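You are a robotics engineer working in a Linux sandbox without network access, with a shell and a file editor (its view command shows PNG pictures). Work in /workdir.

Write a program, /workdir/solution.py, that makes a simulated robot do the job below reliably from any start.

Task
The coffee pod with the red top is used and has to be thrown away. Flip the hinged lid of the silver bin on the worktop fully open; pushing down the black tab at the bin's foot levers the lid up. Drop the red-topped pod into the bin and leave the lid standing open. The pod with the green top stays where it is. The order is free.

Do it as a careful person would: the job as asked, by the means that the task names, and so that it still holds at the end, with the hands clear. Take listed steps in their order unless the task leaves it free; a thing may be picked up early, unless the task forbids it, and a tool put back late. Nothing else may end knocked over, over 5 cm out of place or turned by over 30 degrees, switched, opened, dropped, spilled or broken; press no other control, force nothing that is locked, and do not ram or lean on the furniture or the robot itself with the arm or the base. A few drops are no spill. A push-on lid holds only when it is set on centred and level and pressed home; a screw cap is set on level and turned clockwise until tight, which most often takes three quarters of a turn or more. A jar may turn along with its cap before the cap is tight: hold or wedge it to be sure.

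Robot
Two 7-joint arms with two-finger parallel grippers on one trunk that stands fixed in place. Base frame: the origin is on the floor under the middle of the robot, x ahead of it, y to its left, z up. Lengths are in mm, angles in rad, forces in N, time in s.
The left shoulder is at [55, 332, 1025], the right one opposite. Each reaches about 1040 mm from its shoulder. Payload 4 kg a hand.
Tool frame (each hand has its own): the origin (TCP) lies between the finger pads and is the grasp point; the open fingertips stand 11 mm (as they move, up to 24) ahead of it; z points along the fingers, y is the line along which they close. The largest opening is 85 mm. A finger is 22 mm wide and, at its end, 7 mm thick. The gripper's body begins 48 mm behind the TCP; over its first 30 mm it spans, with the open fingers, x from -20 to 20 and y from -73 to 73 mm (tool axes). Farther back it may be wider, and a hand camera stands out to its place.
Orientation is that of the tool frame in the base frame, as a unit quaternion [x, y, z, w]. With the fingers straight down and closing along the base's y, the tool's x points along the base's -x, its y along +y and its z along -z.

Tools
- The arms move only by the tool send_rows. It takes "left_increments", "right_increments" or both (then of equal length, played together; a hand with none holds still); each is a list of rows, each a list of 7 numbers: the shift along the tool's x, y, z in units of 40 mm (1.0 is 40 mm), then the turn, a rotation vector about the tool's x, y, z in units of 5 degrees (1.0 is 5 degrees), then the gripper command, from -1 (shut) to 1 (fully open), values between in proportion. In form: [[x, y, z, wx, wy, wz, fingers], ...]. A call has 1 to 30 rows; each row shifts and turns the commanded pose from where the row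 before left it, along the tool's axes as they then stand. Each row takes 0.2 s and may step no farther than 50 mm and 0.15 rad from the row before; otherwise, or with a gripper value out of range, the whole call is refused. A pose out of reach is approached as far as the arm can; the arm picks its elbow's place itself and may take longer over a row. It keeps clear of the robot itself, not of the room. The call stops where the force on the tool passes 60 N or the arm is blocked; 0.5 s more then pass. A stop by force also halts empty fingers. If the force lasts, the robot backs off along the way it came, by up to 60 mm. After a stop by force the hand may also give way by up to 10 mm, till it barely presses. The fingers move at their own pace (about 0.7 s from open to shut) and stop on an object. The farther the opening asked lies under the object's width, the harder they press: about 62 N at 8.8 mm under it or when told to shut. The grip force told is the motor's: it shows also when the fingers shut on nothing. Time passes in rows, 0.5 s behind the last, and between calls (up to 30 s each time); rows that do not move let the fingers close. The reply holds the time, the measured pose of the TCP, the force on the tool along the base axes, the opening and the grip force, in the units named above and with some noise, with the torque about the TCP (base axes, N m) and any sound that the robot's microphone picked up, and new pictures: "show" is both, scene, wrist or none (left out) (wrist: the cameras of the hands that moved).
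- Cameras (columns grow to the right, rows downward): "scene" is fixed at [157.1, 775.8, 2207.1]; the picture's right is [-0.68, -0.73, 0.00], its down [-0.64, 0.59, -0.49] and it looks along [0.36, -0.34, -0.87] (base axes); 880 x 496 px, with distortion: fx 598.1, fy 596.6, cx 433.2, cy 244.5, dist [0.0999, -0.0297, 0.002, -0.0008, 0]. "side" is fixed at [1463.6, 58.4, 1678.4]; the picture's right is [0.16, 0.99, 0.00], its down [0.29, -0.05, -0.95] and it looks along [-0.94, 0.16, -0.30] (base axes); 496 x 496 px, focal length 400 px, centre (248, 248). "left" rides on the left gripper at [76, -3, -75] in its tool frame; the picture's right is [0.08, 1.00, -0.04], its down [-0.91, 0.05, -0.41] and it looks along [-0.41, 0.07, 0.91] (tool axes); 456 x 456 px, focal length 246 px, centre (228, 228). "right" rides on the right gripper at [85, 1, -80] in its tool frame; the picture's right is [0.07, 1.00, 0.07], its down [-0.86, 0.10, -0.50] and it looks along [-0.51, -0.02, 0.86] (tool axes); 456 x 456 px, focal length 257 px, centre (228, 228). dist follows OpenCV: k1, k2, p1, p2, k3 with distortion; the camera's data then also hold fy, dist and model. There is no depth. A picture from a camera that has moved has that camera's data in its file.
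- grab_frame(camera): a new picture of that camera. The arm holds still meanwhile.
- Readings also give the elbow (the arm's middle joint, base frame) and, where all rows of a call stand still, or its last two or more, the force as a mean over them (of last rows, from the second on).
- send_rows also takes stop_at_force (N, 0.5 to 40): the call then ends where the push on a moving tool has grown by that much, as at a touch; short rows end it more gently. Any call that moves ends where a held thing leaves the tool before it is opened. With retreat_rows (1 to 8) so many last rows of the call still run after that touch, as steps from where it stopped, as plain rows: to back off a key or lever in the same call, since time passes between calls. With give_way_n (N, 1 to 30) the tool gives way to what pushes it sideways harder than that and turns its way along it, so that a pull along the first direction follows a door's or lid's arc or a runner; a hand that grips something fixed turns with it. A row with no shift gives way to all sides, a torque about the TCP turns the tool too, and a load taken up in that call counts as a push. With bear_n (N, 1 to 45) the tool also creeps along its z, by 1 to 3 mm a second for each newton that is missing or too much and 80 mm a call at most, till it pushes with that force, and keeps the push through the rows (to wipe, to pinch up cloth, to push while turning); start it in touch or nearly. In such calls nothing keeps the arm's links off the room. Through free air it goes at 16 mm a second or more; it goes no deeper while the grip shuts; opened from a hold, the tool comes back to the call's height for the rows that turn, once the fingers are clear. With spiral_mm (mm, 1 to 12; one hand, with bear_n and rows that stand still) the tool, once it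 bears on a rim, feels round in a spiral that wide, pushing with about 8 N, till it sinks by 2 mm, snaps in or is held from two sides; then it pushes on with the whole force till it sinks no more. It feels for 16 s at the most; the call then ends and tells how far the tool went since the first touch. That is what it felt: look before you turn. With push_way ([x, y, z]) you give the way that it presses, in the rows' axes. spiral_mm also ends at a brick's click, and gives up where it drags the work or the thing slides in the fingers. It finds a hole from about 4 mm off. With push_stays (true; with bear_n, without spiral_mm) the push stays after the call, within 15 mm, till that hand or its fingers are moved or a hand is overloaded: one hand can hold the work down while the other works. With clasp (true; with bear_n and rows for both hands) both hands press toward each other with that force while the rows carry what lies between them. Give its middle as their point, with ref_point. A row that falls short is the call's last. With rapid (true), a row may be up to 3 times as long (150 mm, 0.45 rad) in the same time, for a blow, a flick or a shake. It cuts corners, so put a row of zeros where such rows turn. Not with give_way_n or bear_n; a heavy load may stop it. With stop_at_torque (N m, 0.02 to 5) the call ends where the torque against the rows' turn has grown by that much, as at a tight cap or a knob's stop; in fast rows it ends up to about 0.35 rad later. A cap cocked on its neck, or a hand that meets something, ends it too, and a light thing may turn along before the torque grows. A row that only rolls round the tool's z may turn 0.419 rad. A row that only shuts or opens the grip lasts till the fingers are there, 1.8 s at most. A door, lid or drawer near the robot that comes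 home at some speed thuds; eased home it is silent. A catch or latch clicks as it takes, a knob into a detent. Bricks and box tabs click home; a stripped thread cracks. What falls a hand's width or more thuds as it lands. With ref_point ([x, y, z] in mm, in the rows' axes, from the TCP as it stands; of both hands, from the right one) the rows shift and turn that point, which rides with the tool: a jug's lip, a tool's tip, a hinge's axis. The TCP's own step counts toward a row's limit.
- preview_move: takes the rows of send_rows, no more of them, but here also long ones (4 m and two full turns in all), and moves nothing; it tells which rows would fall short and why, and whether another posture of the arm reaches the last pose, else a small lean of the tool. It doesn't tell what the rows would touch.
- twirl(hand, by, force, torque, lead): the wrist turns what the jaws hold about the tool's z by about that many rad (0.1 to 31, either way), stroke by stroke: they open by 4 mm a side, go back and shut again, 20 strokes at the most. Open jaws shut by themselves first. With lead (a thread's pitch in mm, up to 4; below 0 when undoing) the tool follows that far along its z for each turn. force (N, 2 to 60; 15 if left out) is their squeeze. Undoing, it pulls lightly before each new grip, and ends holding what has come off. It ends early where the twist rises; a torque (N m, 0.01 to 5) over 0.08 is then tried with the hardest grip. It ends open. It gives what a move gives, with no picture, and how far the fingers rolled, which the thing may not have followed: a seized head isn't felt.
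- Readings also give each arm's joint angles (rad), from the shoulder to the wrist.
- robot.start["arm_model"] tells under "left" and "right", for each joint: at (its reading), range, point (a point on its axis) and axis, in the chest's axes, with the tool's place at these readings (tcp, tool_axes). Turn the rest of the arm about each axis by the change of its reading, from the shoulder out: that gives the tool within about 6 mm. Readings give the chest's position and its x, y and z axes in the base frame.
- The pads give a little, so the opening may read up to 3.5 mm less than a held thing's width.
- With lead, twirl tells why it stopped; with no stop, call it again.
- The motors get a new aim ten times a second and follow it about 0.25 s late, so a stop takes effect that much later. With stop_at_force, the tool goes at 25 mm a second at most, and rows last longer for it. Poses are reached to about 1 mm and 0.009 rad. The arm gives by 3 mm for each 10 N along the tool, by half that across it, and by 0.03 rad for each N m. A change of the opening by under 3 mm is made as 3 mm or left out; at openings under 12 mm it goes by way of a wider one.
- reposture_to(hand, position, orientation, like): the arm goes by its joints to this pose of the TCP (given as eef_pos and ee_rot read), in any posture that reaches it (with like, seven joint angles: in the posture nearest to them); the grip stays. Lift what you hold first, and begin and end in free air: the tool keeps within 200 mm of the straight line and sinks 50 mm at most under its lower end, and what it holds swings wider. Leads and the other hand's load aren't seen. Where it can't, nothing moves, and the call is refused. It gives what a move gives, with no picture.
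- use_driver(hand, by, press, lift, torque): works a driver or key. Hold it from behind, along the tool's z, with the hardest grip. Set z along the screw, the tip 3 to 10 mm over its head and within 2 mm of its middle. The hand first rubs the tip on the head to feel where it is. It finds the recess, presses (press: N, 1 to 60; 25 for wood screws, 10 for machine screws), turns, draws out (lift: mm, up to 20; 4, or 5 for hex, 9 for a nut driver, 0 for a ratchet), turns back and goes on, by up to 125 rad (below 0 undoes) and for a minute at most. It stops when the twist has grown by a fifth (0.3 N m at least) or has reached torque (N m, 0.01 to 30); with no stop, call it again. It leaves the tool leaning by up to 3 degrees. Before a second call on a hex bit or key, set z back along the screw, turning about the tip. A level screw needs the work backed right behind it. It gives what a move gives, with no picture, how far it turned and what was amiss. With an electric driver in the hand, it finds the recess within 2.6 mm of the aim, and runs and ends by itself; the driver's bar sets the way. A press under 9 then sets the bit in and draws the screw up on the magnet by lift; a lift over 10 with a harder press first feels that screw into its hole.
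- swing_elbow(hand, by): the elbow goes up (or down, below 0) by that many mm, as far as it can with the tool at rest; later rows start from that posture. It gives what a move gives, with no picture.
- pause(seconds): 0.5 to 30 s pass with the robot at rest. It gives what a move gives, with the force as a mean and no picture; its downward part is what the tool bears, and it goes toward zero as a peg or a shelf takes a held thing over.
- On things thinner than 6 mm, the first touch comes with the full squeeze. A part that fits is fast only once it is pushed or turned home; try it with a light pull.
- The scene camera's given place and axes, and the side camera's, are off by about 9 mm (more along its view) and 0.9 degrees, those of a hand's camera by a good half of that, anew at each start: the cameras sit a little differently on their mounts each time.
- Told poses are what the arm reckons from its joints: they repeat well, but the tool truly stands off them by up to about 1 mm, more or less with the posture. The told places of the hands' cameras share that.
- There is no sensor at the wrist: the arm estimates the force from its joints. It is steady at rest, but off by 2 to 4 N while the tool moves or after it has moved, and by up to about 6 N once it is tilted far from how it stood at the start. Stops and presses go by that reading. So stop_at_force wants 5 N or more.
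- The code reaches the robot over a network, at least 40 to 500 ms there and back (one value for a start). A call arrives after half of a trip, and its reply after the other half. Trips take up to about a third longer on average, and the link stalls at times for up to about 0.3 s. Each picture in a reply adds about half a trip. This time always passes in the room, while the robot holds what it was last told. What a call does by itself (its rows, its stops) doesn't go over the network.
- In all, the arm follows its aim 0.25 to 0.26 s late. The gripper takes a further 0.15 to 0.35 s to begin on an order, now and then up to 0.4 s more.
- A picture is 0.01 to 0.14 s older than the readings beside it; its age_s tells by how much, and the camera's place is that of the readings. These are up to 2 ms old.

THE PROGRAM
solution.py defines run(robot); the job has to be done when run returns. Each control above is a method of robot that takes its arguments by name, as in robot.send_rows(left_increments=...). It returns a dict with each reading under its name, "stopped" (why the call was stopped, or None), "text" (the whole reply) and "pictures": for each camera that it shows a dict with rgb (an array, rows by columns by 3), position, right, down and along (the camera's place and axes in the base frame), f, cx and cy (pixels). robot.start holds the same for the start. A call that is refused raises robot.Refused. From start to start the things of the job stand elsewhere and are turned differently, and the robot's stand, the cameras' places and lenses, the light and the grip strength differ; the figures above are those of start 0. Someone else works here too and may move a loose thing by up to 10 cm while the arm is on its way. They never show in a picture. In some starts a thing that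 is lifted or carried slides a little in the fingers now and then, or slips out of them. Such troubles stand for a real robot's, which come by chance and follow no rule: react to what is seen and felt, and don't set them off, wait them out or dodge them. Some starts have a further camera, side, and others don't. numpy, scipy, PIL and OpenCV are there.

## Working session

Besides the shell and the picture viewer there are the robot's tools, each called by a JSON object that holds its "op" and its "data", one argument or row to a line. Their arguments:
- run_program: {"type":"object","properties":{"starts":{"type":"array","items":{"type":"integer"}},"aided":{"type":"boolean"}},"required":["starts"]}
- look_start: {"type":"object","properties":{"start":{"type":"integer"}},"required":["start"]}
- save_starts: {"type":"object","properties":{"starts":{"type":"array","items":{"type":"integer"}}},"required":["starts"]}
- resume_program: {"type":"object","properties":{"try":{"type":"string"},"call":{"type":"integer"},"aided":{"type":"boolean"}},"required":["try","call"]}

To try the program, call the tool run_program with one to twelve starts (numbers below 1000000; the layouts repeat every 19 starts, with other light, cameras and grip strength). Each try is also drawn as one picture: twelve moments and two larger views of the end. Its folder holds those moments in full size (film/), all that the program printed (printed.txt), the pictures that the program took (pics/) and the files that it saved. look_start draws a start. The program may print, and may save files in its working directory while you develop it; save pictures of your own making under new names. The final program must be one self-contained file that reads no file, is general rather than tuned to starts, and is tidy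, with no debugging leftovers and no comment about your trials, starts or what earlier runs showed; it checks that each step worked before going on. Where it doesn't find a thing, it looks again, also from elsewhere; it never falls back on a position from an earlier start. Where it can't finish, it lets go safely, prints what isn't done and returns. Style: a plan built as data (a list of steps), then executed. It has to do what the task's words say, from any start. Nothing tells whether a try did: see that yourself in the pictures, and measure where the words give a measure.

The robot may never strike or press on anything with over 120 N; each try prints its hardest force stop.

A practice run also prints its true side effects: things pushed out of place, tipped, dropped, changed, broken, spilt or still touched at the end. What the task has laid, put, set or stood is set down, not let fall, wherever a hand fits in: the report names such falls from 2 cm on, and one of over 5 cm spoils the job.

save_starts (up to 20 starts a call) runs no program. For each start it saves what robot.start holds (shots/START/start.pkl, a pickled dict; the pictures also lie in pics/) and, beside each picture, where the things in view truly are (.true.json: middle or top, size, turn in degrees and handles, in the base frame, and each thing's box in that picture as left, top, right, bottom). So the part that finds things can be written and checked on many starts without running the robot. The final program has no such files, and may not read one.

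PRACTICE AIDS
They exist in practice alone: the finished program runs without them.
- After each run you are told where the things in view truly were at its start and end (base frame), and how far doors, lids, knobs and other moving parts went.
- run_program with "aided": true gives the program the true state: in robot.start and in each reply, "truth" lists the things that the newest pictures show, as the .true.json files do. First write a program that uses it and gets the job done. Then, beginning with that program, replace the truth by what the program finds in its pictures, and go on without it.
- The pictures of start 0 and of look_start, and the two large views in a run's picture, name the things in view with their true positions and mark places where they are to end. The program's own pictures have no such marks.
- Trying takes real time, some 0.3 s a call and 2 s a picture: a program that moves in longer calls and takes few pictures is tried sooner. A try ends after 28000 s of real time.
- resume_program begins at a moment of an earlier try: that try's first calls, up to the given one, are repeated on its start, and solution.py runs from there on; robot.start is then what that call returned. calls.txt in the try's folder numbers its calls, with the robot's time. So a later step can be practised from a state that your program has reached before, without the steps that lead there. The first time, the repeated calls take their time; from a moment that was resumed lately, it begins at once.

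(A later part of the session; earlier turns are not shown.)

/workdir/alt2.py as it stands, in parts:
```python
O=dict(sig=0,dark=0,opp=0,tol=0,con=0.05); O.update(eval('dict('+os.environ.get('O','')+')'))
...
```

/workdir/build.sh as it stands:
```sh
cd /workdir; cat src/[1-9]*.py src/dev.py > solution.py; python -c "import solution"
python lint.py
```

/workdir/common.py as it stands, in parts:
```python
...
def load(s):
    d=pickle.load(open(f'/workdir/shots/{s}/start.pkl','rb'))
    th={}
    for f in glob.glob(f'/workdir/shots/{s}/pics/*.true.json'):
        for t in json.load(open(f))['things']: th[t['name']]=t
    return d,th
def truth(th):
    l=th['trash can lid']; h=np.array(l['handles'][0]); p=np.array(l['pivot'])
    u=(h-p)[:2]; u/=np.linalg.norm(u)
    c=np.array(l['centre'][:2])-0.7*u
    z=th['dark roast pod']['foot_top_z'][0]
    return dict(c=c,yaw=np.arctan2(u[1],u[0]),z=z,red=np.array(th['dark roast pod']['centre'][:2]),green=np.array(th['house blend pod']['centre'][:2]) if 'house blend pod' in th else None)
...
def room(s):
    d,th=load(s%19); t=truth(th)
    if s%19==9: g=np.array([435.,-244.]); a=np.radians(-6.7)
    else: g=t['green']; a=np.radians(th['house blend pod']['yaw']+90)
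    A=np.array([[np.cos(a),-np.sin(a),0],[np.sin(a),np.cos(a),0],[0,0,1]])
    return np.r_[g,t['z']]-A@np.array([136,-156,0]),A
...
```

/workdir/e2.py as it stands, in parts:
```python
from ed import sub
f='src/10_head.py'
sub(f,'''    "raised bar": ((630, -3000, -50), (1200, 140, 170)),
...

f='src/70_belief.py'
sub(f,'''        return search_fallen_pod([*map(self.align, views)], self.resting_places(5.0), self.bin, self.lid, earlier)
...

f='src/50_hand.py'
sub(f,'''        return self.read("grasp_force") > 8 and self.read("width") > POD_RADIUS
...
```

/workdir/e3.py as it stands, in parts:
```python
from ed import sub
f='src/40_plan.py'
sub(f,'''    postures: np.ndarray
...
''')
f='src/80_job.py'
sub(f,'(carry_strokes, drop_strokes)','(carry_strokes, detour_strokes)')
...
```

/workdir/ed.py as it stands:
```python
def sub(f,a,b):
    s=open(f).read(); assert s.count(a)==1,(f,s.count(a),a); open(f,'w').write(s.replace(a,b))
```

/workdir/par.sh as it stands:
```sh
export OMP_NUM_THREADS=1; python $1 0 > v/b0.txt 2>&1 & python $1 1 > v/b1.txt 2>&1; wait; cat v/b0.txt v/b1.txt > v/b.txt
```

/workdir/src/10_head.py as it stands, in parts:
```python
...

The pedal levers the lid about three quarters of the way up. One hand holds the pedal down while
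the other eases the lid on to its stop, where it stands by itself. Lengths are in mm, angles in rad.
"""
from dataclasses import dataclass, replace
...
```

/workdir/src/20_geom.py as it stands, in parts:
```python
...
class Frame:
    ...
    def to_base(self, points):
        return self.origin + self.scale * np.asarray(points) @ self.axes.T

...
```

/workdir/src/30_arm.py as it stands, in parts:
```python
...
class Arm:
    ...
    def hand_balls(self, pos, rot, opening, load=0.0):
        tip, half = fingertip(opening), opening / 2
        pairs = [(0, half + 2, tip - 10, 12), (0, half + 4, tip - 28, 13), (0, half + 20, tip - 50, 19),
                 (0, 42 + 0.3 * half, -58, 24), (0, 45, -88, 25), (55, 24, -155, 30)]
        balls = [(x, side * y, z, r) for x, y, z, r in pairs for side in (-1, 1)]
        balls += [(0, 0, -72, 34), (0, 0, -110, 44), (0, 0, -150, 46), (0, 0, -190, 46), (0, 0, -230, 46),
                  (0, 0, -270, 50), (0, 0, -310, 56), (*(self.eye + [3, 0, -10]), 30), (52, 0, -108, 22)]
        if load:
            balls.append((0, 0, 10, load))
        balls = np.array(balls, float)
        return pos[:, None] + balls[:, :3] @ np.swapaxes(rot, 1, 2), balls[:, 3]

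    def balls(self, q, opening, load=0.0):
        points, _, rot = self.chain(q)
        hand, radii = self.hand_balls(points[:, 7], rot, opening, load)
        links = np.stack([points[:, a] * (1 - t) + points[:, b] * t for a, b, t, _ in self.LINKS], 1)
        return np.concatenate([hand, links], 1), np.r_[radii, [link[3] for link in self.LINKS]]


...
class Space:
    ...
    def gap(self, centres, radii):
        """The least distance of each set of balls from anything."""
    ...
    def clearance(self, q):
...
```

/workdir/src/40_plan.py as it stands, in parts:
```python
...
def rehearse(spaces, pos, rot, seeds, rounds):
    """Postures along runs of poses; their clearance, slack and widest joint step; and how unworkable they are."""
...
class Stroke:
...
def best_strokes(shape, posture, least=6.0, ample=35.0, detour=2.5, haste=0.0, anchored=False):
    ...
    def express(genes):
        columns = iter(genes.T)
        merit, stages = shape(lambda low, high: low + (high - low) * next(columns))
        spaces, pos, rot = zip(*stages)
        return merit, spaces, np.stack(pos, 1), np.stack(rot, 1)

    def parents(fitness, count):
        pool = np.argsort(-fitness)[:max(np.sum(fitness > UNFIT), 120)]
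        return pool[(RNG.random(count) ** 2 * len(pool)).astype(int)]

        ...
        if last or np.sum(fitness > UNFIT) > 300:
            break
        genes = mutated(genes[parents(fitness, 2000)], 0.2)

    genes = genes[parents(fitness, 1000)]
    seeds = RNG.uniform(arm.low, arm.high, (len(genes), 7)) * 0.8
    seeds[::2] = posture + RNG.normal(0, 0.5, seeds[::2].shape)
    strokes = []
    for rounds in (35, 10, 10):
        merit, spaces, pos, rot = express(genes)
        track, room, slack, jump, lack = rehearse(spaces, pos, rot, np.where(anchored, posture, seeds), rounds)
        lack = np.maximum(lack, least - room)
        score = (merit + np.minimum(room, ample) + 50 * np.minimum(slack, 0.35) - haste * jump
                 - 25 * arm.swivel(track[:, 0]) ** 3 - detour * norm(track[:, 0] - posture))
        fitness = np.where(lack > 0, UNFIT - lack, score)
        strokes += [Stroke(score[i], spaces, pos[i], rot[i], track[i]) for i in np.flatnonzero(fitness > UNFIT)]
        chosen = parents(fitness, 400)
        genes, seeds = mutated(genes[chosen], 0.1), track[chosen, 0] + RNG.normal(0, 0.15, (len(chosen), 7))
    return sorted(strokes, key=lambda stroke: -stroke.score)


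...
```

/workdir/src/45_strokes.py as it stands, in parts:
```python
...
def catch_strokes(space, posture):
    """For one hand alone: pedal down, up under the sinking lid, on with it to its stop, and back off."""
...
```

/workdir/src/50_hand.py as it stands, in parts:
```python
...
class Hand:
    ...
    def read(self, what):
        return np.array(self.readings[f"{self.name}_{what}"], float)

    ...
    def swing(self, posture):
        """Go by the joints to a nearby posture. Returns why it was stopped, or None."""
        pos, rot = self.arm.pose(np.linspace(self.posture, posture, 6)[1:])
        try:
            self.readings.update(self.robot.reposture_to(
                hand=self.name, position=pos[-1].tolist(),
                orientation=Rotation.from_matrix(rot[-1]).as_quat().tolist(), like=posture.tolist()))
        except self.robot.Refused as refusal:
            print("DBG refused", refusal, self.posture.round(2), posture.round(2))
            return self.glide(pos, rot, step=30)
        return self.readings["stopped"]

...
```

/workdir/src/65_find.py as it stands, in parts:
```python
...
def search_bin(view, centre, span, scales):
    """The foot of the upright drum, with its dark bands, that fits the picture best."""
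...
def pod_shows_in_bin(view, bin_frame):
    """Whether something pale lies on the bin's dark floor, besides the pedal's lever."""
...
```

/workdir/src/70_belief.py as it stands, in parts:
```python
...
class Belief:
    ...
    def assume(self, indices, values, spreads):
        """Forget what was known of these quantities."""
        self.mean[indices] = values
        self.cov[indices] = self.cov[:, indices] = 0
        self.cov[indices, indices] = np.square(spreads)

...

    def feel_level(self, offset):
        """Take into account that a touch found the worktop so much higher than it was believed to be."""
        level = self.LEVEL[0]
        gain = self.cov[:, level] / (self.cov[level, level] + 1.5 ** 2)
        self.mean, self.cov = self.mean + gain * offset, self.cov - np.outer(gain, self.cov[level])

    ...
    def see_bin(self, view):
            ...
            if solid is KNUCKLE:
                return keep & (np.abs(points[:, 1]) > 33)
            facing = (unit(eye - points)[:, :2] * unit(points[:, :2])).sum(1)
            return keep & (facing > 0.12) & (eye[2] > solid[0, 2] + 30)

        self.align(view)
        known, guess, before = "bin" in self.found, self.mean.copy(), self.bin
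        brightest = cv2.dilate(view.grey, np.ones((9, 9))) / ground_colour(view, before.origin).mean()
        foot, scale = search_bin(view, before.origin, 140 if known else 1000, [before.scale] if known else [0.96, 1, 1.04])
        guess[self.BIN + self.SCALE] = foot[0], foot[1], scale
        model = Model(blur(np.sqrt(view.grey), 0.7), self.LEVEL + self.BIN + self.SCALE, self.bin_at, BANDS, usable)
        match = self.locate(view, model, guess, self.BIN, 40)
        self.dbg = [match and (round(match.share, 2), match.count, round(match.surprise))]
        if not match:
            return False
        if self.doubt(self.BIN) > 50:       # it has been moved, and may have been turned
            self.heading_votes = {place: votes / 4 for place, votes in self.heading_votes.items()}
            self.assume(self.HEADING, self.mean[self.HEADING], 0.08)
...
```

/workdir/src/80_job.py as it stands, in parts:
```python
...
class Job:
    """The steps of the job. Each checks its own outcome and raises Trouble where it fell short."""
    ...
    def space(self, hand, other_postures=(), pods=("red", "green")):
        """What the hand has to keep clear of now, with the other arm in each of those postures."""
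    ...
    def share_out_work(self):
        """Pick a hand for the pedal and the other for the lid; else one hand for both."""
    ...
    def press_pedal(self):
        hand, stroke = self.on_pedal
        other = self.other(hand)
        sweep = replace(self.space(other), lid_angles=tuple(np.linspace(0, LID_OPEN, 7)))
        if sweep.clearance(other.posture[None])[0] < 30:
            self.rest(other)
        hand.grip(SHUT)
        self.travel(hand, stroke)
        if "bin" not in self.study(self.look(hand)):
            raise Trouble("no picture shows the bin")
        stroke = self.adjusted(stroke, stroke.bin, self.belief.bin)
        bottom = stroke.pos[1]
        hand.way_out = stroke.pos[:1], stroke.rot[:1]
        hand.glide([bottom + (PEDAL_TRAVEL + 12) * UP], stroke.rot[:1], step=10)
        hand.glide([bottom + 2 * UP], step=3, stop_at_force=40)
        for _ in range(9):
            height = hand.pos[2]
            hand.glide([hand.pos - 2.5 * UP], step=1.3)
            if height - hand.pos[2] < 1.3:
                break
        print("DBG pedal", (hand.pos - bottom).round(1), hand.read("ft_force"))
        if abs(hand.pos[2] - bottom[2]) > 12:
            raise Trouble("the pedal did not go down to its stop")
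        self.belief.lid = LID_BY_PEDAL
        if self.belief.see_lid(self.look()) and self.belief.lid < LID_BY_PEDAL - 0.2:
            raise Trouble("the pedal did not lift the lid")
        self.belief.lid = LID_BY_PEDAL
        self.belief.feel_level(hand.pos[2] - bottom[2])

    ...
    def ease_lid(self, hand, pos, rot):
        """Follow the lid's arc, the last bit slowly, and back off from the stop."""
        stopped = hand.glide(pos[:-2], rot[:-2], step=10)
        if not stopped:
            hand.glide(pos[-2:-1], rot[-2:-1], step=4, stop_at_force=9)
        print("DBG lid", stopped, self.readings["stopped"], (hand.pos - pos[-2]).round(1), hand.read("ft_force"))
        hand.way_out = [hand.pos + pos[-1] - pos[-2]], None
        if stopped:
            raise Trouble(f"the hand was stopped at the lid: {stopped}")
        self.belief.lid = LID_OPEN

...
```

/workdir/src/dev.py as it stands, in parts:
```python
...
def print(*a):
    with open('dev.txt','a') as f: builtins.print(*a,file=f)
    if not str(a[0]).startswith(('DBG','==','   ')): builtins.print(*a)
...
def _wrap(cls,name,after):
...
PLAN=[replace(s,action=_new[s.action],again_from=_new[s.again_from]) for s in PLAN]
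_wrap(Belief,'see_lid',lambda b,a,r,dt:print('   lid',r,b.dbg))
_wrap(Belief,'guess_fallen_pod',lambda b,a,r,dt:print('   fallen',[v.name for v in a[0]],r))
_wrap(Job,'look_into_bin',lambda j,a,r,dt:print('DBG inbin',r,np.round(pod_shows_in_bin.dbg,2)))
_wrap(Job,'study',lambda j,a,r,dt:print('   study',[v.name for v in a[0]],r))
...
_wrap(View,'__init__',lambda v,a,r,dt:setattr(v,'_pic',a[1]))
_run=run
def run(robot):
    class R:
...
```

View /workdir/v/a.png

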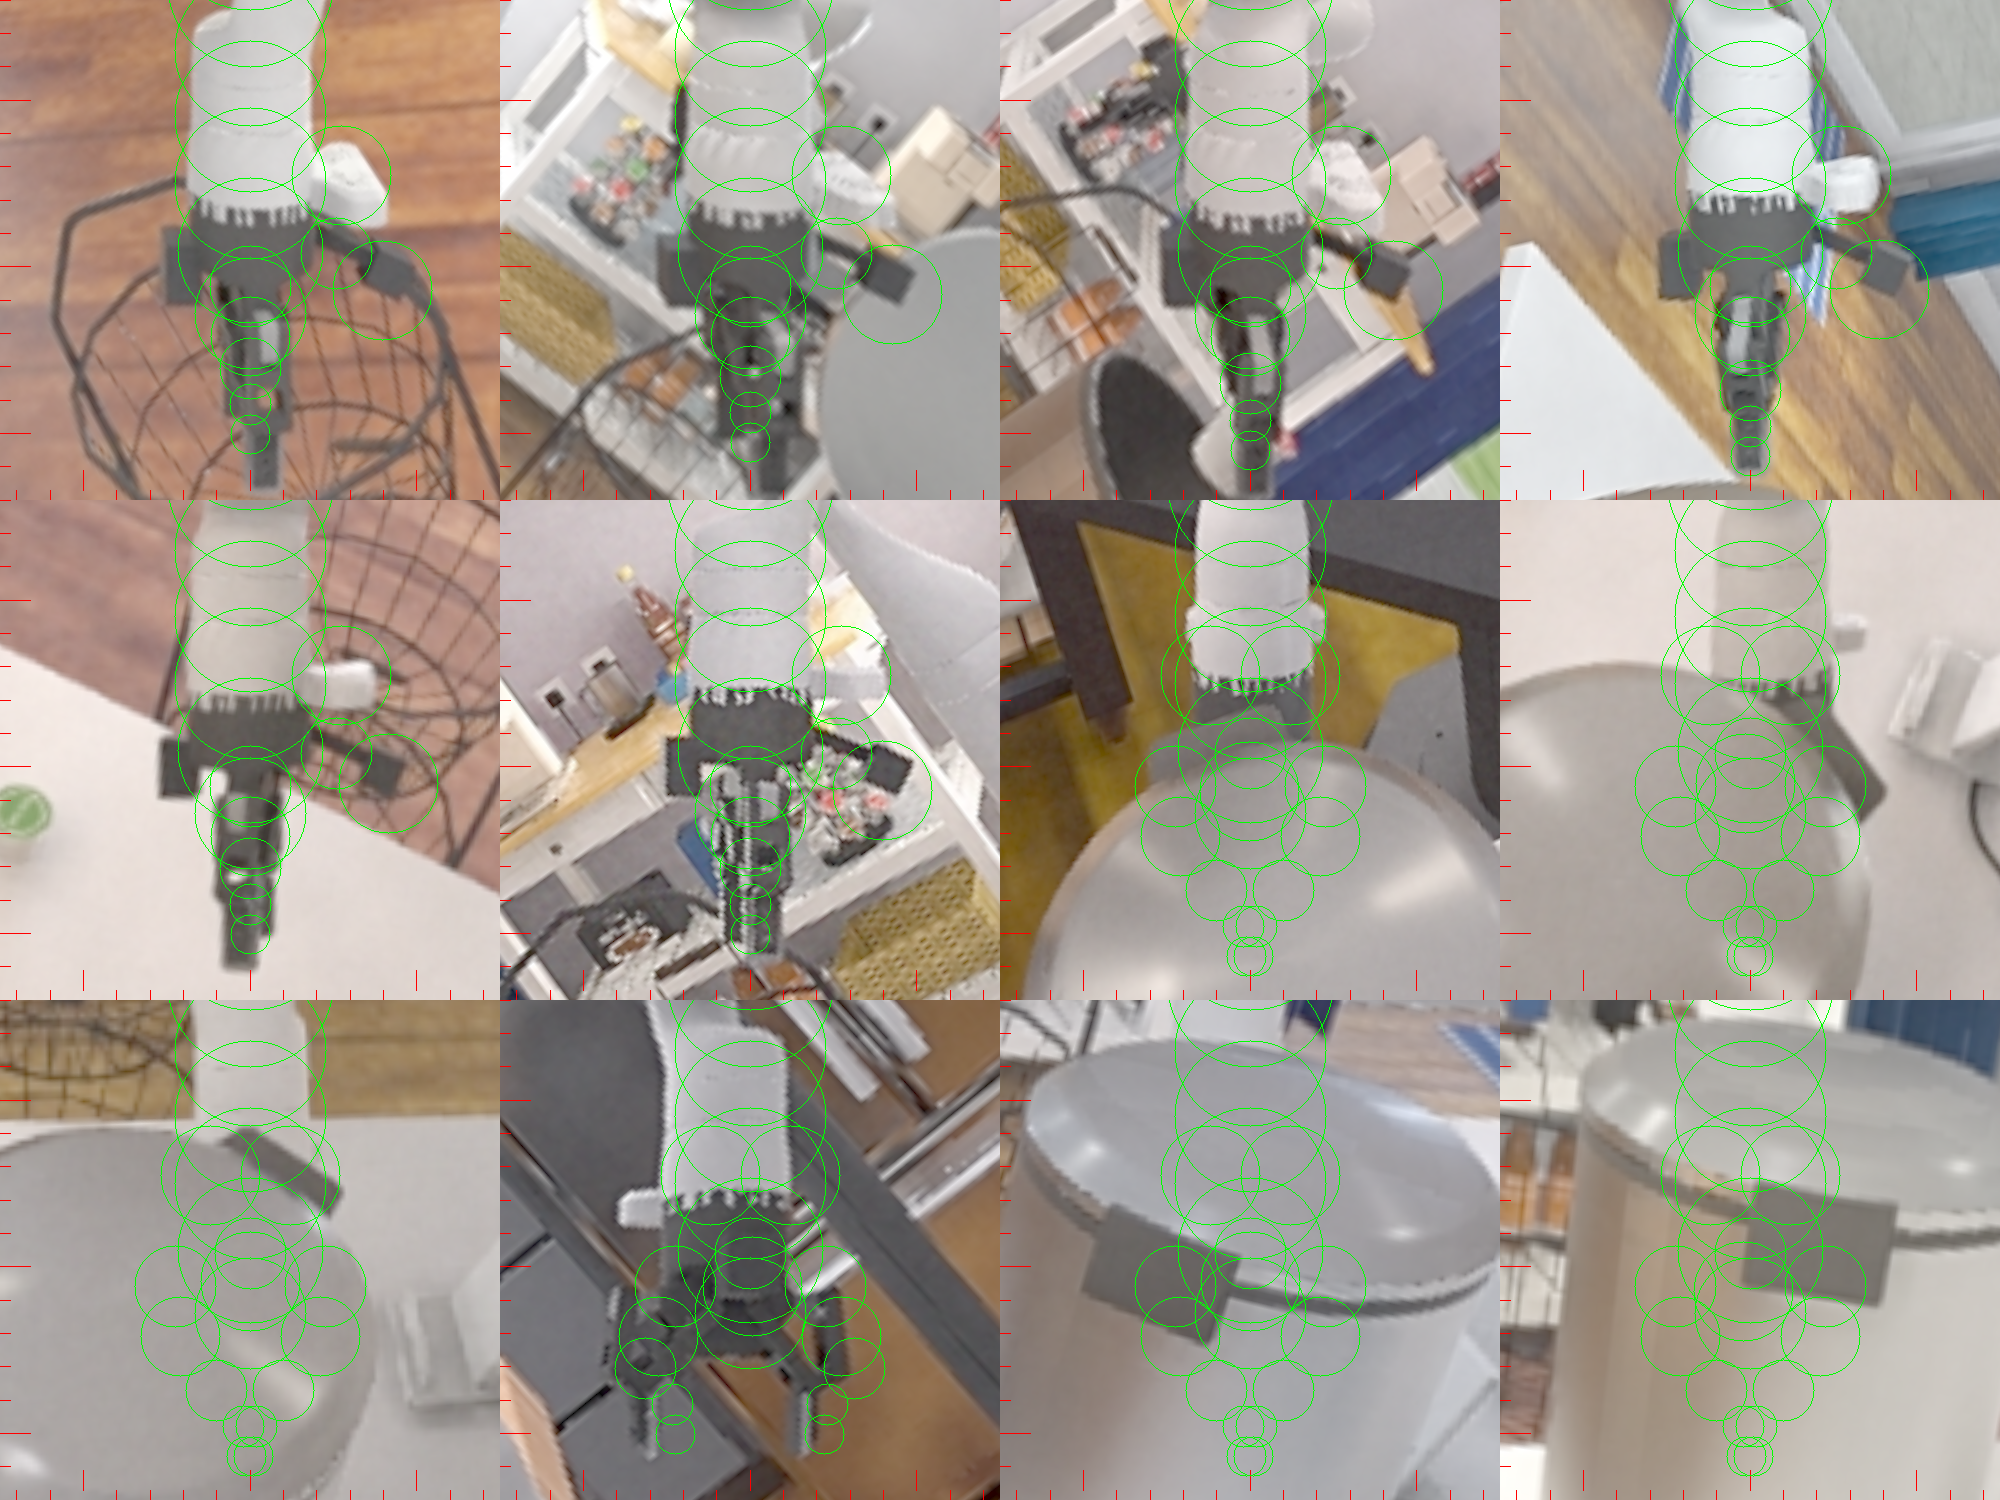

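```bash
cd /workdir && cp -r src src_bak2 && cat > feas6.py <<'E'
import sys,time,glob,os
from common import *
SRC=os.environ.get('SRC','src')
exec(''.join(open(f).read() for f in sorted(glob.glob(SRC+'/[1-9]*.py'))))
np.set_printoptions(suppress=True,linewidth=200,legacy='1.25')
def mkjob(s):
    d,th=load(s); t=truth(th); O,A=room(s); O[2]=t['z']
    class R: start=d
    j=Job(R); b=j.belief; b.worktop=Frame(O,A); b.basket=(np.array([320,185,0.]),np.array([356,229,0.]))
    g=b.worktop.to_base([136,-156,0])
    b.assume([0,1,2,3,6,7,8,9],[t['z'],*t['c'],t['yaw'],*t['red'],*g[:2]],[1,1,1,.01,1,1,1,1]); b.found={'bin','heading','red','green'}
    return j
if __name__=='__main__':
  L=eval(os.environ.get('L','[3,5,7,0,11,4,14,9]'))
  for s in L[int(sys.argv[1])::2]:
    out=[]
    for rep in range(4):
        j=mkjob(s+19*(rep%2))
        try:
            j.share_out_work(); h,st=j.on_pedal
            out.append((h.name[0],round(st.score),round(min(sp.clearance(q[None])[0] for sp,q in zip(st.spaces,st.postures))),j.on_lid and round(j.on_lid[1].score)))
        except Trouble: out.append('-')
    print(s,out,flush=True)
E
python - <<'E'
from ed import sub
sub('src/30_arm.py','''(0, 0, -270, 50), (0, 0, -310, 56), (*(self.eye + [3, 0, -10]), 30), (52, 0, -108, 22)]''','''(0, 0, -270, 50), (0, 0, -310, 56), (*(self.eye + [3, 0, -10]), 30), (52, 0, -108, 22),
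                  (-38, 0, -88, 22), (-38, 0, -112, 22)]''')
E
time SRC=src_bak2 sh par.sh feas6.py; sort -n v/b.txt; time sh par.sh feas6.py; sort -n v/b.txt
```

```text
0 [('l', 12, 8, None), ('l', 1, 6, None), ('l', -3, 6, None), ('l', 2, 7, None)]
3 [('r', 18, 7, 74), ('l', 36, 22, 40), ('r', 17, 7, 75), ('r', 17, 6, 73)]
4 [('l', 38, 21, 63), ('r', 33, 13, 78), ('r', 34, 14, 78), ('r', 32, 15, 74)]
5 [('l', 36, 20, 62), ('l', 37, 22, 62), ('l', 36, 18, 61), ('l', 33, 18, 63)]
7 [('l', -3, 7, None), ('l', 4, 9, None), ('l', -1, 8, None), ('l', -15, 6, None)]
9 [('l', 42, 21, 83), ('l', 42, 22, 83), ('l', 42, 22, 84), ('l', 42, 21, 80)]
11 [('r', 16, 12, None), ('r', 12, 6, None), ('r', 10, 9, None), ('r', 10, 13, None)]
14 [('r', 39, 18, 70), ('r', 38, 17, 71), ('l', 38, 22, 70), ('l', 37, 20, 67)]
0 [('l', 8, 7, None), ('l', -1, 6, None), ('l', -10, 7, None), ('l', 2, 6, None)]
3 [('l', 35, 17, 42), ('l', 36, 22, 38), ('l', 35, 21, 41), ('l', 37, 20, 42)]
4 [('l', 38, 21, 62), ('r', 33, 13, 78), ('r', 32, 16, 78), ('r', 32, 15, 77)]
5 [('l', 37, 19, 62), ('l', 36, 22, 59), ('l', 37, 18, 62), ('l', 35, 19, 63)]
7 [('l', -13, 7, None), '-', '-', ('l', -5, 7, None)]
9 [('l', 42, 22, 79), ('l', 43, 21, 83), ('l', 41, 18, 84), ('l', 42, 21, 80)]
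11 [('r', 11, 12, None), ('r', 13, 10, None), ('r', 10, 11, None), ('r', 9, 9, None)]
14 [('r', 39, 20, 71), ('l', 38, 18, 68), ('r', 39, 19, 70), ('l', 38, 20, 72)]
real	2m13.369s
user	3m41.170s
sys	0m1.103s

real	2m28.419s
user	4m10.047s
sys	0m1.317s
```

```bash
cd /workdir && python - <<'E'
from ed import sub
sub('src/40_plan.py','''    for rounds in (35, 10, 10):
        merit, spaces, pos, rot = express(genes)
        track, room, slack, jump, lack = rehearse(spaces, pos, rot, np.where(anchored, posture, seeds), rounds)
''','''    for generation in range(12):
        merit, spaces, pos, rot = express(genes)
        seeds = np.where(anchored, posture, seeds)
        track, room, slack, jump, lack = rehearse(spaces, pos, rot, seeds, 10 if generation else 35)
''')
sub('src/40_plan.py','''        chosen = parents(fitness, 400)
''','''        roomy, hopeless = np.any((lack <= 0) & (room > least + 8)), lack.min() > 25
        if generation >= 2 and (roomy or hopeless):
            break
        chosen = parents(fitness, 400)
''')
E
cat > feas7.py <<'E'
from feas6 import *
for s in ([0,19,0,11],[7,26,7,26])[int(sys.argv[1])]:
    j=mkjob(s); h=j.hands[s%19==11]; t0=time.time()
    S=catch_strokes(j.space(h),h.posture)
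    if not S: print(s,'-'); continue
    st=S[0]; o=[]
    for sp,q in zip(st.spaces,st.postures):
        c,r=h.arm.balls(q[None],0.)
        g=[sp.gap(c,np.where(np.arange(len(r))==i,r,-999))[0] for i in range(len(r))]
        o.append((int(np.argmin(g)),round(min(g))))
    print(s,len(S),round(st.score),round(time.time()-t0),'slack',h.arm.slack(st.postures).min().round(2),'jump',np.abs(np.diff(st.postures,axis=0)).max(1).round(2),o,flush=True)
E
time sh par.sh feas7.py; cat v/b.txt
```

```text
0 642 7 9 slack 0.35 jump [0.14 0.21 0.2  0.2  0.15 0.   0.1  0.07 0.07 0.09 0.1  0.1  0.15 0.12] [(7, 6), (7, 6), (5, 22), (5, 46), (5, 43), (5, 12), (5, 9), (5, 9), (5, 10), (5, 9), (5, 8), (5, 6), (5, 10), (5, 9), (1, 43)]
19 484 10 9 slack 0.35 jump [0.14 0.27 0.23 0.24 0.1  0.   0.23 0.2  0.17 0.16 0.14 0.1  0.13 0.14] [(6, 7), (19, 7), (4, 21), (4, 43), (4, 40), (4, 6), (4, 9), (4, 10), (4, 11), (4, 13), (4, 15), (4, 21), (4, 25), (5, 27), (1, 43)]
0 586 5 9 slack 0.35 jump [0.14 0.21 0.22 0.22 0.15 0.   0.09 0.07 0.06 0.08 0.08 0.1  0.14 0.12] [(7, 7), (21, 7), (5, 24), (5, 45), (5, 41), (5, 10), (5, 8), (5, 9), (5, 10), (5, 10), (5, 9), (5, 10), (5, 13), (5, 12), (1, 43)]
11 2165 14 10 slack 0.36 jump [0.13 0.16 0.14 0.09 0.06 0.   0.08 0.09 0.11 0.12 0.14 0.14 0.14 0.12] [(7, 17), (4, 12), (5, 28), (5, 50), (4, 46), (4, 11), (5, 12), (5, 14), (5, 16), (5, 17), (5, 19), (5, 19), (5, 16), (5, 12), (1, 39)]
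7 255 1 9 slack 0.36 jump [0.14 0.17 0.18 0.1  0.08 0.   0.1  0.11 0.13 0.15 0.16 0.18 0.19 0.14] [(21, 12), (10, 7), (5, 25), (5, 44), (4, 48), (4, 13), (5, 7), (5, 9), (5, 10), (5, 10), (5, 11), (5, 11), (5, 11), (5, 10), (1, 43)]
26 144 -5 9 slack 0.26 jump [0.14 0.17 0.19 0.1  0.08 0.   0.06 0.08 0.11 0.15 0.16 0.18 0.19 0.18] [(7, 6), (7, 6), (5, 24), (26, 35), (26, 38), (5, 7), (5, 9), (5, 9), (5, 10), (5, 11), (5, 11), (5, 10), (5, 9), (5, 7), (1, 44)]
7 203 -1 9 slack 0.37 jump [0.14 0.17 0.14 0.12 0.07 0.   0.18 0.12 0.09 0.05 0.06 0.06 0.1  0.2 ] [(6, 11), (9, 7), (4, 26), (4, 47), (5, 45), (5, 8), (4, 9), (4, 14), (4, 15), (4, 17), (4, 20), (5, 22), (5, 18), (5, 9), (26, 41)]
26 87 -7 10 slack 0.27 jump [0.13 0.25 0.22 0.15 0.07 0.   0.08 0.06 0.03 0.06 0.07 0.06 0.11 0.24] [(7, 6), (7, 6), (5, 25), (26, 20), (26, 33), (5, 7), (5, 8), (5, 9), (5, 9), (5, 9), (5, 8), (5, 7), (5, 9), (5, 9), (1, 41)]
real	0m38.343s
user	1m14.401s
sys	0m0.253s
```

```bash
cd /workdir && python - <<'E'
import re,glob
from ed import sub
sub('src/70_belief.py','''    def feel_level(self, offset):''','''    def allow_for_nudge(self):
        """The bin has been touched, and may have slid a little."""
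        self.cov[self.BIN + self.HEADING, self.BIN + self.HEADING] += np.square([3, 3, 0.01])

    def feel_level(self, offset):''')
sub('src/80_job.py','''        print("DBG pedal", (hand.pos - bottom).round(1), hand.read("ft_force"))
''','''        self.belief.allow_for_nudge()
''')
sub('src/80_job.py','''        print("DBG lid", stopped, self.readings["stopped"], (hand.pos - pos[-2]).round(1), hand.read("ft_force"))
''','''        self.belief.allow_for_nudge()
''')
sub('src/50_hand.py','except self.robot.Refused as refusal:','except self.robot.Refused:')
sub('src/70_belief.py','''        foot, scale = search_bin(view, before.origin, 140 if known else 1000, [before.scale] if known else [0.96, 1, 1.04])
''','''        span, scales = (140, [before.scale]) if known else (1000, [0.96, 1, 1.04])
        foot, scale = search_bin(view, before.origin, span, scales)
''')
for f in glob.glob('src/[1-9]*.py'):
    L=open(f).read().split('\n')
    K=[l for l in L if not re.match(r'\s*(print\("DBG|\w+\.dbg)',l)]
    print(f,len(L)-len(K)); open(f,'w').write('\n'.join(K))
sub('src/10_head.py','''The pedal levers the lid about three quarters of the way up. One hand holds the pedal down while
the other eases the lid on to its stop, where it stands by itself. Lengths are in mm, angles in rad.
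''','''The pedal levers the lid about three quarters of the way up. One hand holds the pedal down while the
other eases the lid on to its stop, where it stands by itself. Where only one hand reaches the bin, it
goes from the pedal under the slowly sinking lid and lifts it the rest of the way.

PLAN, at the end of the file, lists the steps. Lengths are in mm, angles in rad.
''')
d=open('src/dev.py').read()
d=d.replace("print('   lid',r,b.dbg)","print('   lid',r,np.degrees(b.lid).round(1))").replace(",np.round(pod_shows_in_bin.dbg,2)","")
d=d.replace("_run=run\n","""_wrap(Job,'ease_lid',lambda j,a,r,dt:print('DBG lid',j.readings['stopped'],(a[0].pos-a[1][-2]).round(1),a[0].read('ft_force')))
_wrap(Belief,'feel_level',lambda j,a,r,dt:print('DBG pedal',round(a[0],1)))
_wrap(Hand,'grip',lambda h,a,r,dt:print('DBG grip',h.opening,h.read('width'),h.read('grasp_force')))
_run=run
""")
open('src/dev.py','w').write(d)
E
sh build.sh; grep -n -i "dbg" src/[1-9]*.py; python -c "
for s in range(399,440): print(s,s%19,end='; ')"
```

```text
src/50_hand.py 2
src/40_plan.py 0
src/80_job.py 5
src/90_run.py 0
src/60_view.py 0
src/70_belief.py 5
src/30_arm.py 0
src/20_geom.py 0
src/65_find.py 3
src/10_head.py 0
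src/45_strokes.py 0
undefined set() unused set()
long []
399 0; 400 1; 401 2; 402 3; 403 4; 404 5; 405 6; 406 7; 407 8; 408 9; 409 10; 410 11; 411 12; 412 13; 413 14; 414 15; 415 16; 416 17; 417 18; 418 0; 419 1; 420 2; 421 3; 422 4; 423 5; 424 6; 425 7; 426 8; 427 9; 428 10; 429 11; 430 12; 431 13; 432 14; 433 15; 434 16; 435 17; 436 18; 437 0; 438 1; 439 2; 
```

{"op": "run_program", "data": {
  "starts": [399,402,421,406,425,410,403,404,408,413,409,400]
}}

```text
start 399: the program ran to its end; ended at 172 s after 69 calls; force stops 0; side effects: none; picture: runs/027_start399/film.png
truly, at the start (base frame, mm): trash can lid middle [536.0, 584.0, 1275.0], turned to -0.0 degrees (shut 0.0, open 94.0); dark roast pod middle [589.0, 360.0, 934.0], turned 114.0 degrees; trash can middle [535.0, 583.0, 1085.0], turned 177.0 degrees; house blend pod middle [493.0, 785.0, 934.0], turned -84.0 degrees; trash can pedal middle [543.0, 733.0, 951.0], turned to -0.0 degrees (shut 0.0, open 6.0)
truly, at the end (base frame, mm): trash can lid middle [529.0, 435.0, 1386.0], turned to 94.0 degrees (shut 0.0, open 94.0); dark roast pod middle [483.0, 565.0, 955.0], turned 35.0 degrees; trash can middle [536.0, 583.0, 1085.0], turned 177.0 degrees; house blend pod middle [493.0, 785.0, 934.0], turned -84.0 degrees
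truly, parts that move: trash can lid turns from 0 (shut) to 94 (open) degrees: -0 at the start, -0 to 94 on the way, 94 at the end; trash can pedal turns from 0 (shut) to 6 (open) degrees: -0 at the start, -0 to 6.5 on the way, -0 at the end
NOTE 57.8 send_rows heard: click
NOTE 151.7 send_rows heard: thud

start 402: the program ran to its end; ended at 218 s after 113 calls; force stops 0; side effects: none; picture: runs/027_start402/film.png
truly, at the start (base frame, mm): trash can lid middle [730.0, 80.0, 1283.0], turned to -0.0 degrees (shut 0.0, open 94.0); dark roast pod middle [846.0, -138.0, 942.0], turned 144.0 degrees; house blend pod middle [551.0, 201.0, 942.0], turned -38.0 degrees; trash can pedal middle [761.0, 226.0, 959.0], turned to -0.0 degrees (shut 0.0, open 6.0)
truly, at the end (base frame, mm): trash can lid middle [698.0, -65.0, 1394.0], turned to 94.0 degrees (shut 0.0, open 94.0); dark roast pod middle [719.0, 63.0, 964.0], turned 178.0 degrees; trash can top [730.0, 79.0, 944.0], turned 168.0 degrees
truly, parts that move: trash can lid turns from 0 (shut) to 94 (open) degrees: -0 at the start, -0 to 94 on the way, 94 at the end; trash can pedal turns from 0 (shut) to 6 (open) degrees: -0 at the start, -0 to 6.5 on the way, -0 at the end; peninsula top drawer slides from 0 (shut) to 410 (open) mm: 0 at the start, 0 to 0 on the way, 0 at the end
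NOTE 56.4 send_rows heard: click
NOTE 57.4 send_rows the left upper arm leant on something, up to 9 N
NOTE 58.4 send_rows the left upper arm leant on something, up to 14 N
NOTE 59.3 send_rows the left upper arm leant on something, up to 18 N
NOTE 60.3 send_rows the left upper arm leant on something, up to 18 N
NOTE 61.3 send_rows the left upper arm leant on something, up to 13 N
NOTE 66.9 send_rows the left upper arm leant on something, up to 16 N
NOTE 69.2 reposture_to the left upper arm leant on something, up to 17 N
NOTE 70.3 reposture_to the left upper arm leant on something, up to 12 N
NOTE 71.5 reposture_to the left upper arm leant on something, up to 12 N
NOTE 72.5 reposture_to the left upper arm leant on something, up to 12 N
NOTE 73.4 reposture_to the left upper arm leant on something, up to 12 N
NOTE 74.4 reposture_to the left upper arm leant on something, up to 12 N
NOTE 75.3 reposture_to the left upper arm leant on something, up to 12 N
NOTE 76.3 reposture_to the left upper arm leant on something, up to 12 N
NOTE 77.3 reposture_to the left upper arm leant on something, up to 13 N
NOTE 78.5 reposture_to the left upper arm leant on something, up to 13 N
NOTE 81.6 reposture_to the left upper arm leant on something, up to 13 N
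NOTE 83.1 reposture_to the left upper arm leant on something, up to 10 N
NOTE 83.9 reposture_to the left upper arm leant on something, up to 10 N
NOTE 85.4 reposture_to the left upper arm leant on something, up to 11 N
NOTE 86.4 reposture_to the left upper arm leant on something, up to 11 N
NOTE 89.3 send_rows the left upper arm leant on something, up to 12 N
NOTE 91.9 send_rows the left upper arm leant on something, up to 11 N
NOTE 93.5 send_rows the left upper arm leant on something, up to 10 N
NOTE 95.8 send_rows the left upper arm leant on something, up to 13 N
NOTE 182.4 send_rows heard: thud

start 421: the program ran to its end; ended at 192 s after 95 calls; force stops 0; side effects: none; picture: runs/027_start421/film.png
truly, at the start (base frame, mm): trash can lid middle [730.0, 80.0, 1283.0], turned to -0.0 degrees (shut 0.0, open 94.0); dark roast pod middle [846.0, -138.0, 942.0], turned 144.0 degrees; house blend pod middle [551.0, 201.0, 942.0], turned -38.0 degrees; trash can pedal middle [761.0, 226.0, 959.0], turned to -0.0 degrees (shut 0.0, open 6.0)
truly, at the end (base frame, mm): trash can lid middle [698.0, -65.0, 1394.0], turned to 94.0 degrees (shut 0.0, open 94.0); dark roast pod middle [693.0, 1.0, 964.0], turned 162.0 degrees
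truly, parts that move: trash can lid turns from 0 (shut) to 94 (open) degrees: -0 at the start, -0 to 94 on the way, 94 at the end; trash can pedal turns from 0 (shut) to 6 (open) degrees: -0 at the start, -0 to 6.5 on the way, -0 at the end; peninsula top drawer slides from 0 (shut) to 410 (open) mm: 0 at the start, 0 to 0 on the way, 0 at the end
NOTE 56.0 send_rows the left upper arm leant on something, up to 25 N
NOTE 57.0 send_rows the left upper arm leant on something, up to 24 N
NOTE 57.0 send_rows heard: click
NOTE 58.0 send_rows the left upper arm leant on something, up to 17 N
NOTE 58.9 send_rows the left upper arm leant on something, up to 21 N
NOTE 59.9 send_rows the left upper arm leant on something, up to 18 N
NOTE 60.9 send_rows the left upper arm leant on something, up to 16 N
NOTE 66.3 send_rows the left upper arm leant on something, up to 15 N
NOTE 71.0 reposture_to the left upper arm leant on something, up to 14 N
NOTE 74.1 reposture_to the left upper arm leant on something, up to 14 N
NOTE 77.3 reposture_to the left upper arm leant on something, up to 14 N
NOTE 80.5 reposture_to the left upper arm leant on something, up to 14 N
NOTE 82.4 reposture_to the left upper arm leant on something, up to 13 N
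NOTE 84.2 reposture_to the left upper arm leant on something, up to 12 N
NOTE 85.5 reposture_to the left upper arm leant on something, up to 16 N
NOTE 88.5 send_rows the left upper arm leant on something, up to 13 N
NOTE 91.3 send_rows the left upper arm leant on something, up to 12 N
NOTE 92.8 send_rows the left upper arm leant on something, up to 12 N
NOTE 95.0 send_rows the left upper arm leant on something, up to 12 N
NOTE 178.8 send_rows heard: thud

start 406: the program ran to its end; ended at 242 s after 94 calls; force stops 0; side effects: none; picture: runs/027_start406/film.png
truly, at the start (base frame, mm): trash can lid middle [751.0, 15.0, 1269.0], turned to -0.0 degrees (shut 0.0, open 94.0); dark roast pod middle [870.0, -242.0, 927.0], turned 71.0 degrees; house blend pod middle [519.0, 150.0, 927.0], turned -51.0 degrees
truly, at the end (base frame, mm): trash can lid middle [629.0, -70.0, 1379.0], turned to 94.0 degrees (shut 0.0, open 94.0); trash can top [750.0, 14.0, 930.0], turned 125.0 degrees
truly, parts that move: trash can lid turns from 0 (shut) to 94 (open) degrees: -0 at the start, -0 to 94 on the way, 94 at the end; trash can pedal turns from 0 (shut) to 6 (open) degrees: -0 at the start, -0 to 6.5 on the way, -0 at the end; peninsula top drawer slides from 0 (shut) to 410 (open) mm: 0 at the start, 0 to 0 on the way, 0 at the end
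NOTE 88.8 send_rows heard: click
NOTE 199.8 send_rows heard: thud

start 425: the program ran to its end; ended at 257 s after 98 calls; force stops 0; side effects: none; picture: runs/027_start425/film.png
truly, at the start (base frame, mm): trash can lid middle [751.0, 15.0, 1269.0], turned to -0.0 degrees (shut 0.0, open 94.0); dark roast pod middle [870.0, -242.0, 927.0], turned 71.0 degrees; house blend pod middle [519.0, 150.0, 927.0], turned -51.0 degrees
truly, at the end (base frame, mm): trash can lid middle [629.0, -70.0, 1379.0], turned to 94.0 degrees (shut 0.0, open 94.0)
truly, parts that move: trash can lid turns from 0 (shut) to 94 (open) degrees: -0 at the start, -0 to 94 on the way, 94 at the end; trash can pedal turns from 0 (shut) to 6 (open) degrees: -0 at the start, -0 to 6.5 on the way, -0 at the end; peninsula top drawer slides from 0 (shut) to 410 (open) mm: 0 at the start, 0 to 0 on the way, 0 at the end
share_out_work: no hand reaches the pedal
NOTE 104.9 send_rows heard: click
NOTE 212.1 send_rows heard: thud

start 410: the program ran to its end; ended at 166 s after 85 calls; force stops 0; side effects: none; picture: runs/027_start410/film.png
truly, at the start (base frame, mm): trash can lid middle [801.0, -586.0, 1276.0], turned to -0.0 degrees (shut 0.0, open 94.0); dark roast pod middle [518.0, -616.0, 934.0], turned 44.0 degrees; house blend pod middle [525.0, -175.0, 934.0], turned -85.0 degrees
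truly, at the end (base frame, mm): trash can lid middle [737.0, -720.0, 1387.0], turned to 94.0 degrees (shut 0.0, open 94.0); trash can top [801.0, -587.0, 937.0], turned 154.0 degrees
truly, parts that move: trash can lid turns from 0 (shut) to 94 (open) degrees: -0 at the start, -0 to 94 on the way, 94 at the end; trash can pedal turns from 0 (shut) to 6 (open) degrees: -0 at the start, -0 to 6.5 on the way, -0 at the end; peninsula top drawer slides from 0 (shut) to 410 (open) mm: 0 at the start, 0 to 0 on the way, 0 at the end
NOTE 85.8 send_rows heard: click
NOTE 153.6 send_rows heard: thud

start 403: the program ran to its end; ended at 176 s after 77 calls; force stops 0; side effects: none; picture: runs/027_start403/film.png
truly, at the start (base frame, mm): trash can lid middle [721.0, 66.0, 1284.0], turned to -0.0 degrees (shut 0.0, open 94.0); dark roast pod middle [909.0, -216.0, 943.0], turned 18.0 degrees; house blend pod middle [474.0, 165.0, 943.0], turned -49.0 degrees; trash can pedal middle [675.0, 207.0, 960.0], turned to -0.0 degrees (shut 0.0, open 6.0)
truly, at the end (base frame, mm): trash can lid middle [766.0, -76.0, 1395.0], turned to 94.0 degrees (shut 0.0, open 94.0)
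truly, parts that move: trash can lid turns from 0 (shut) to 94 (open) degrees: -0 at the start, -0 to 94 on the way, 94 at the end; trash can pedal turns from 0 (shut) to 6 (open) degrees: -0 at the start, -0 to 6.5 on the way, -0 at the end; peninsula top drawer slides from 0 (shut) to 410 (open) mm: 0 at the start, 0 to 0 on the way, 0 at the end; filter tap lever turns from 0 (shut) to 60 (open) degrees: 0 at the start, 0 to 0 on the way, 0 at the end
NOTE 44.1 send_rows heard: click
NOTE 154.2 send_rows heard: thud

start 404: the program ran to its end; ended at 165 s after 81 calls; force stops 0; side effects: none; picture: runs/027_start404/film.png
truly, at the start (base frame, mm): trash can lid middle [749.0, -88.0, 1273.0], turned to -0.0 degrees (shut 0.0, open 94.0); dark roast pod middle [744.0, -412.0, 931.0], turned -178.0 degrees; house blend pod middle [483.0, 83.0, 931.0], turned -52.0 degrees
truly, at the end (base frame, mm): trash can lid middle [733.0, -236.0, 1384.0], turned to 94.0 degrees (shut 0.0, open 94.0)
truly, parts that move: trash can lid turns from 0 (shut) to 94 (open) degrees: -0 at the start, -0 to 94 on the way, 94 at the end; trash can pedal turns from 0 (shut) to 6 (open) degrees: -0 at the start, -0 to 6.5 on the way, -0 at the end; peninsula top drawer slides from 0 (shut) to 410 (open) mm: 0 at the start, 0 to 0 on the way, 0 at the end
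NOTE 46.8 send_rows heard: click
NOTE 145.4 send_rows heard: thud

start 408: the program ran to its end; ended at 178 s after 97 calls; force stops 0; side effects: none; picture: runs/027_start408/film.png
truly, at the start (base frame, mm): trash can lid middle [539.0, -462.0, 1269.0], turned to -0.0 degrees (shut 0.0, open 94.0); dark roast pod middle [440.0, -843.0, 927.0], turned -12.0 degrees; trash can middle [540.0, -463.0, 1078.0], turned -136.0 degrees; trash can pedal middle [436.0, -355.0, 945.0], turned to -0.0 degrees (shut 0.0, open 6.0)
truly, at the end (base frame, mm): trash can lid middle [642.0, -569.0, 1380.0], turned to 94.0 degrees (shut 0.0, open 94.0); trash can pedal middle [436.0, -355.0, 945.0], turned to -0.0 degrees (shut 0.0, open 6.0); house blend pod middle [439.0, -243.0, 927.0], turned -97.0 degrees; trash can middle [540.0, -463.0, 1078.0], turned -136.0 degrees
truly, parts that move: trash can lid turns from 0 (shut) to 94 (open) degrees: -0 at the start, -0 to 94 on the way, 94 at the end; trash can pedal turns from 0 (shut) to 6 (open) degrees: -0 at the start, -0 to 6.5 on the way, -0 at the end; peninsula top drawer slides from 0 (shut) to 410 (open) mm: 0 at the start, 0 to 0 on the way, 0 at the end; filter tap lever turns from 0 (shut) to 60 (open) degrees: 0 at the start, 0 to 0 on the way, 0 at the end
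NOTE 46.0 send_rows heard: click
drop_pod: the pod is not in the fingers
NOTE 162.4 send_rows heard: thud

start 413: the program ran to its end; ended at 187 s after 86 calls; force stops 0; side effects: none; picture: runs/027_start413/film.png
truly, at the start (base frame, mm): trash can lid middle [739.0, -33.0, 1278.0], turned to -0.0 degrees (shut 0.0, open 94.0); dark roast pod middle [411.0, -178.0, 937.0], turned 152.0 degrees; house blend pod middle [534.0, 253.0, 937.0], turned -97.0 degrees; trash can pedal middle [688.0, 107.0, 954.0], turned to -0.0 degrees (shut 0.0, open 6.0)
truly, at the end (base frame, mm): trash can lid middle [790.0, -173.0, 1389.0], turned to 94.0 degrees (shut 0.0, open 94.0)
truly, parts that move: trash can lid turns from 0 (shut) to 94 (open) degrees: -0 at the start, -0 to 94 on the way, 94 at the end; trash can pedal turns from 0 (shut) to 6 (open) degrees: -0 at the start, -0 to 6.5 on the way, -0 at the end; peninsula top drawer slides from 0 (shut) to 410 (open) mm: 0 at the start, 0 to 0 on the way, 0 at the end
NOTE 40.5 send_rows heard: click
NOTE 159.3 send_rows heard: thud

start 409: the program ran to its end; ended at 203 s after 96 calls; force stops 0; side effects: none; picture: runs/027_start409/film.png
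truly, at the start (base frame, mm): trash can lid middle [708.0, 117.0, 1272.0], turned to -0.0 degrees (shut 0.0, open 94.0); dark roast pod middle [910.0, -140.0, 931.0], turned 70.0 degrees; house blend pod middle [467.0, 248.0, 931.0], turned -45.0 degrees; trash can middle [707.0, 118.0, 1082.0], turned 37.0 degrees
truly, at the end (base frame, mm): trash can lid middle [618.0, 236.0, 1383.0], turned to 94.0 degrees (shut 0.0, open 94.0); dark roast pod middle [664.0, 53.0, 955.0], turned 154.0 degrees; trash can top [707.0, 118.0, 933.0], turned 37.0 degrees
truly, parts that move: trash can lid turns from 0 (shut) to 94 (open) degrees: -0 at the start, -0 to 94 on the way, 94 at the end; trash can pedal turns from 0 (shut) to 6 (open) degrees: -0 at the start, -0 to 6.5 on the way, -0 at the end; peninsula top drawer slides from 0 (shut) to 410 (open) mm: 0 at the start, 0 to 0 on the way, 0 at the end
NOTE 62.6 send_rows heard: click
NOTE 180.2 send_rows heard: thud

start 400: the program ran to its end; ended at 171 s after 88 calls; force stops 0; side effects: none; picture: runs/027_start400/film.png
truly, at the start (base frame, mm): trash can lid middle [648.0, 214.0, 1271.0], turned to -0.0 degrees (shut 0.0, open 94.0); dark roast pod middle [912.0, 18.0, 929.0], turned -155.0 degrees; house blend pod middle [437.0, 288.0, 929.0], turned -40.0 degrees; trash can pedal middle [499.0, 209.0, 947.0], turned to -0.0 degrees (shut 0.0, open 6.0); trash can middle [649.0, 214.0, 1080.0], turned -88.0 degrees
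truly, at the end (base frame, mm): trash can lid middle [797.0, 219.0, 1381.0], turned to 94.0 degrees (shut 0.0, open 94.0)
truly, parts that move: trash can lid turns from 0 (shut) to 94 (open) degrees: -0 at the start, -0 to 94 on the way, 94 at the end; trash can pedal turns from 0 (shut) to 6 (open) degrees: -0 at the start, -0 to 6.5 on the way, -0 at the end; peninsula top drawer slides from 0 (shut) to 410 (open) mm: 0 at the start, 0 to 0 on the way, 0 at the end
NOTE 44.2 send_rows heard: click
NOTE 145.6 send_rows heard: thud
```

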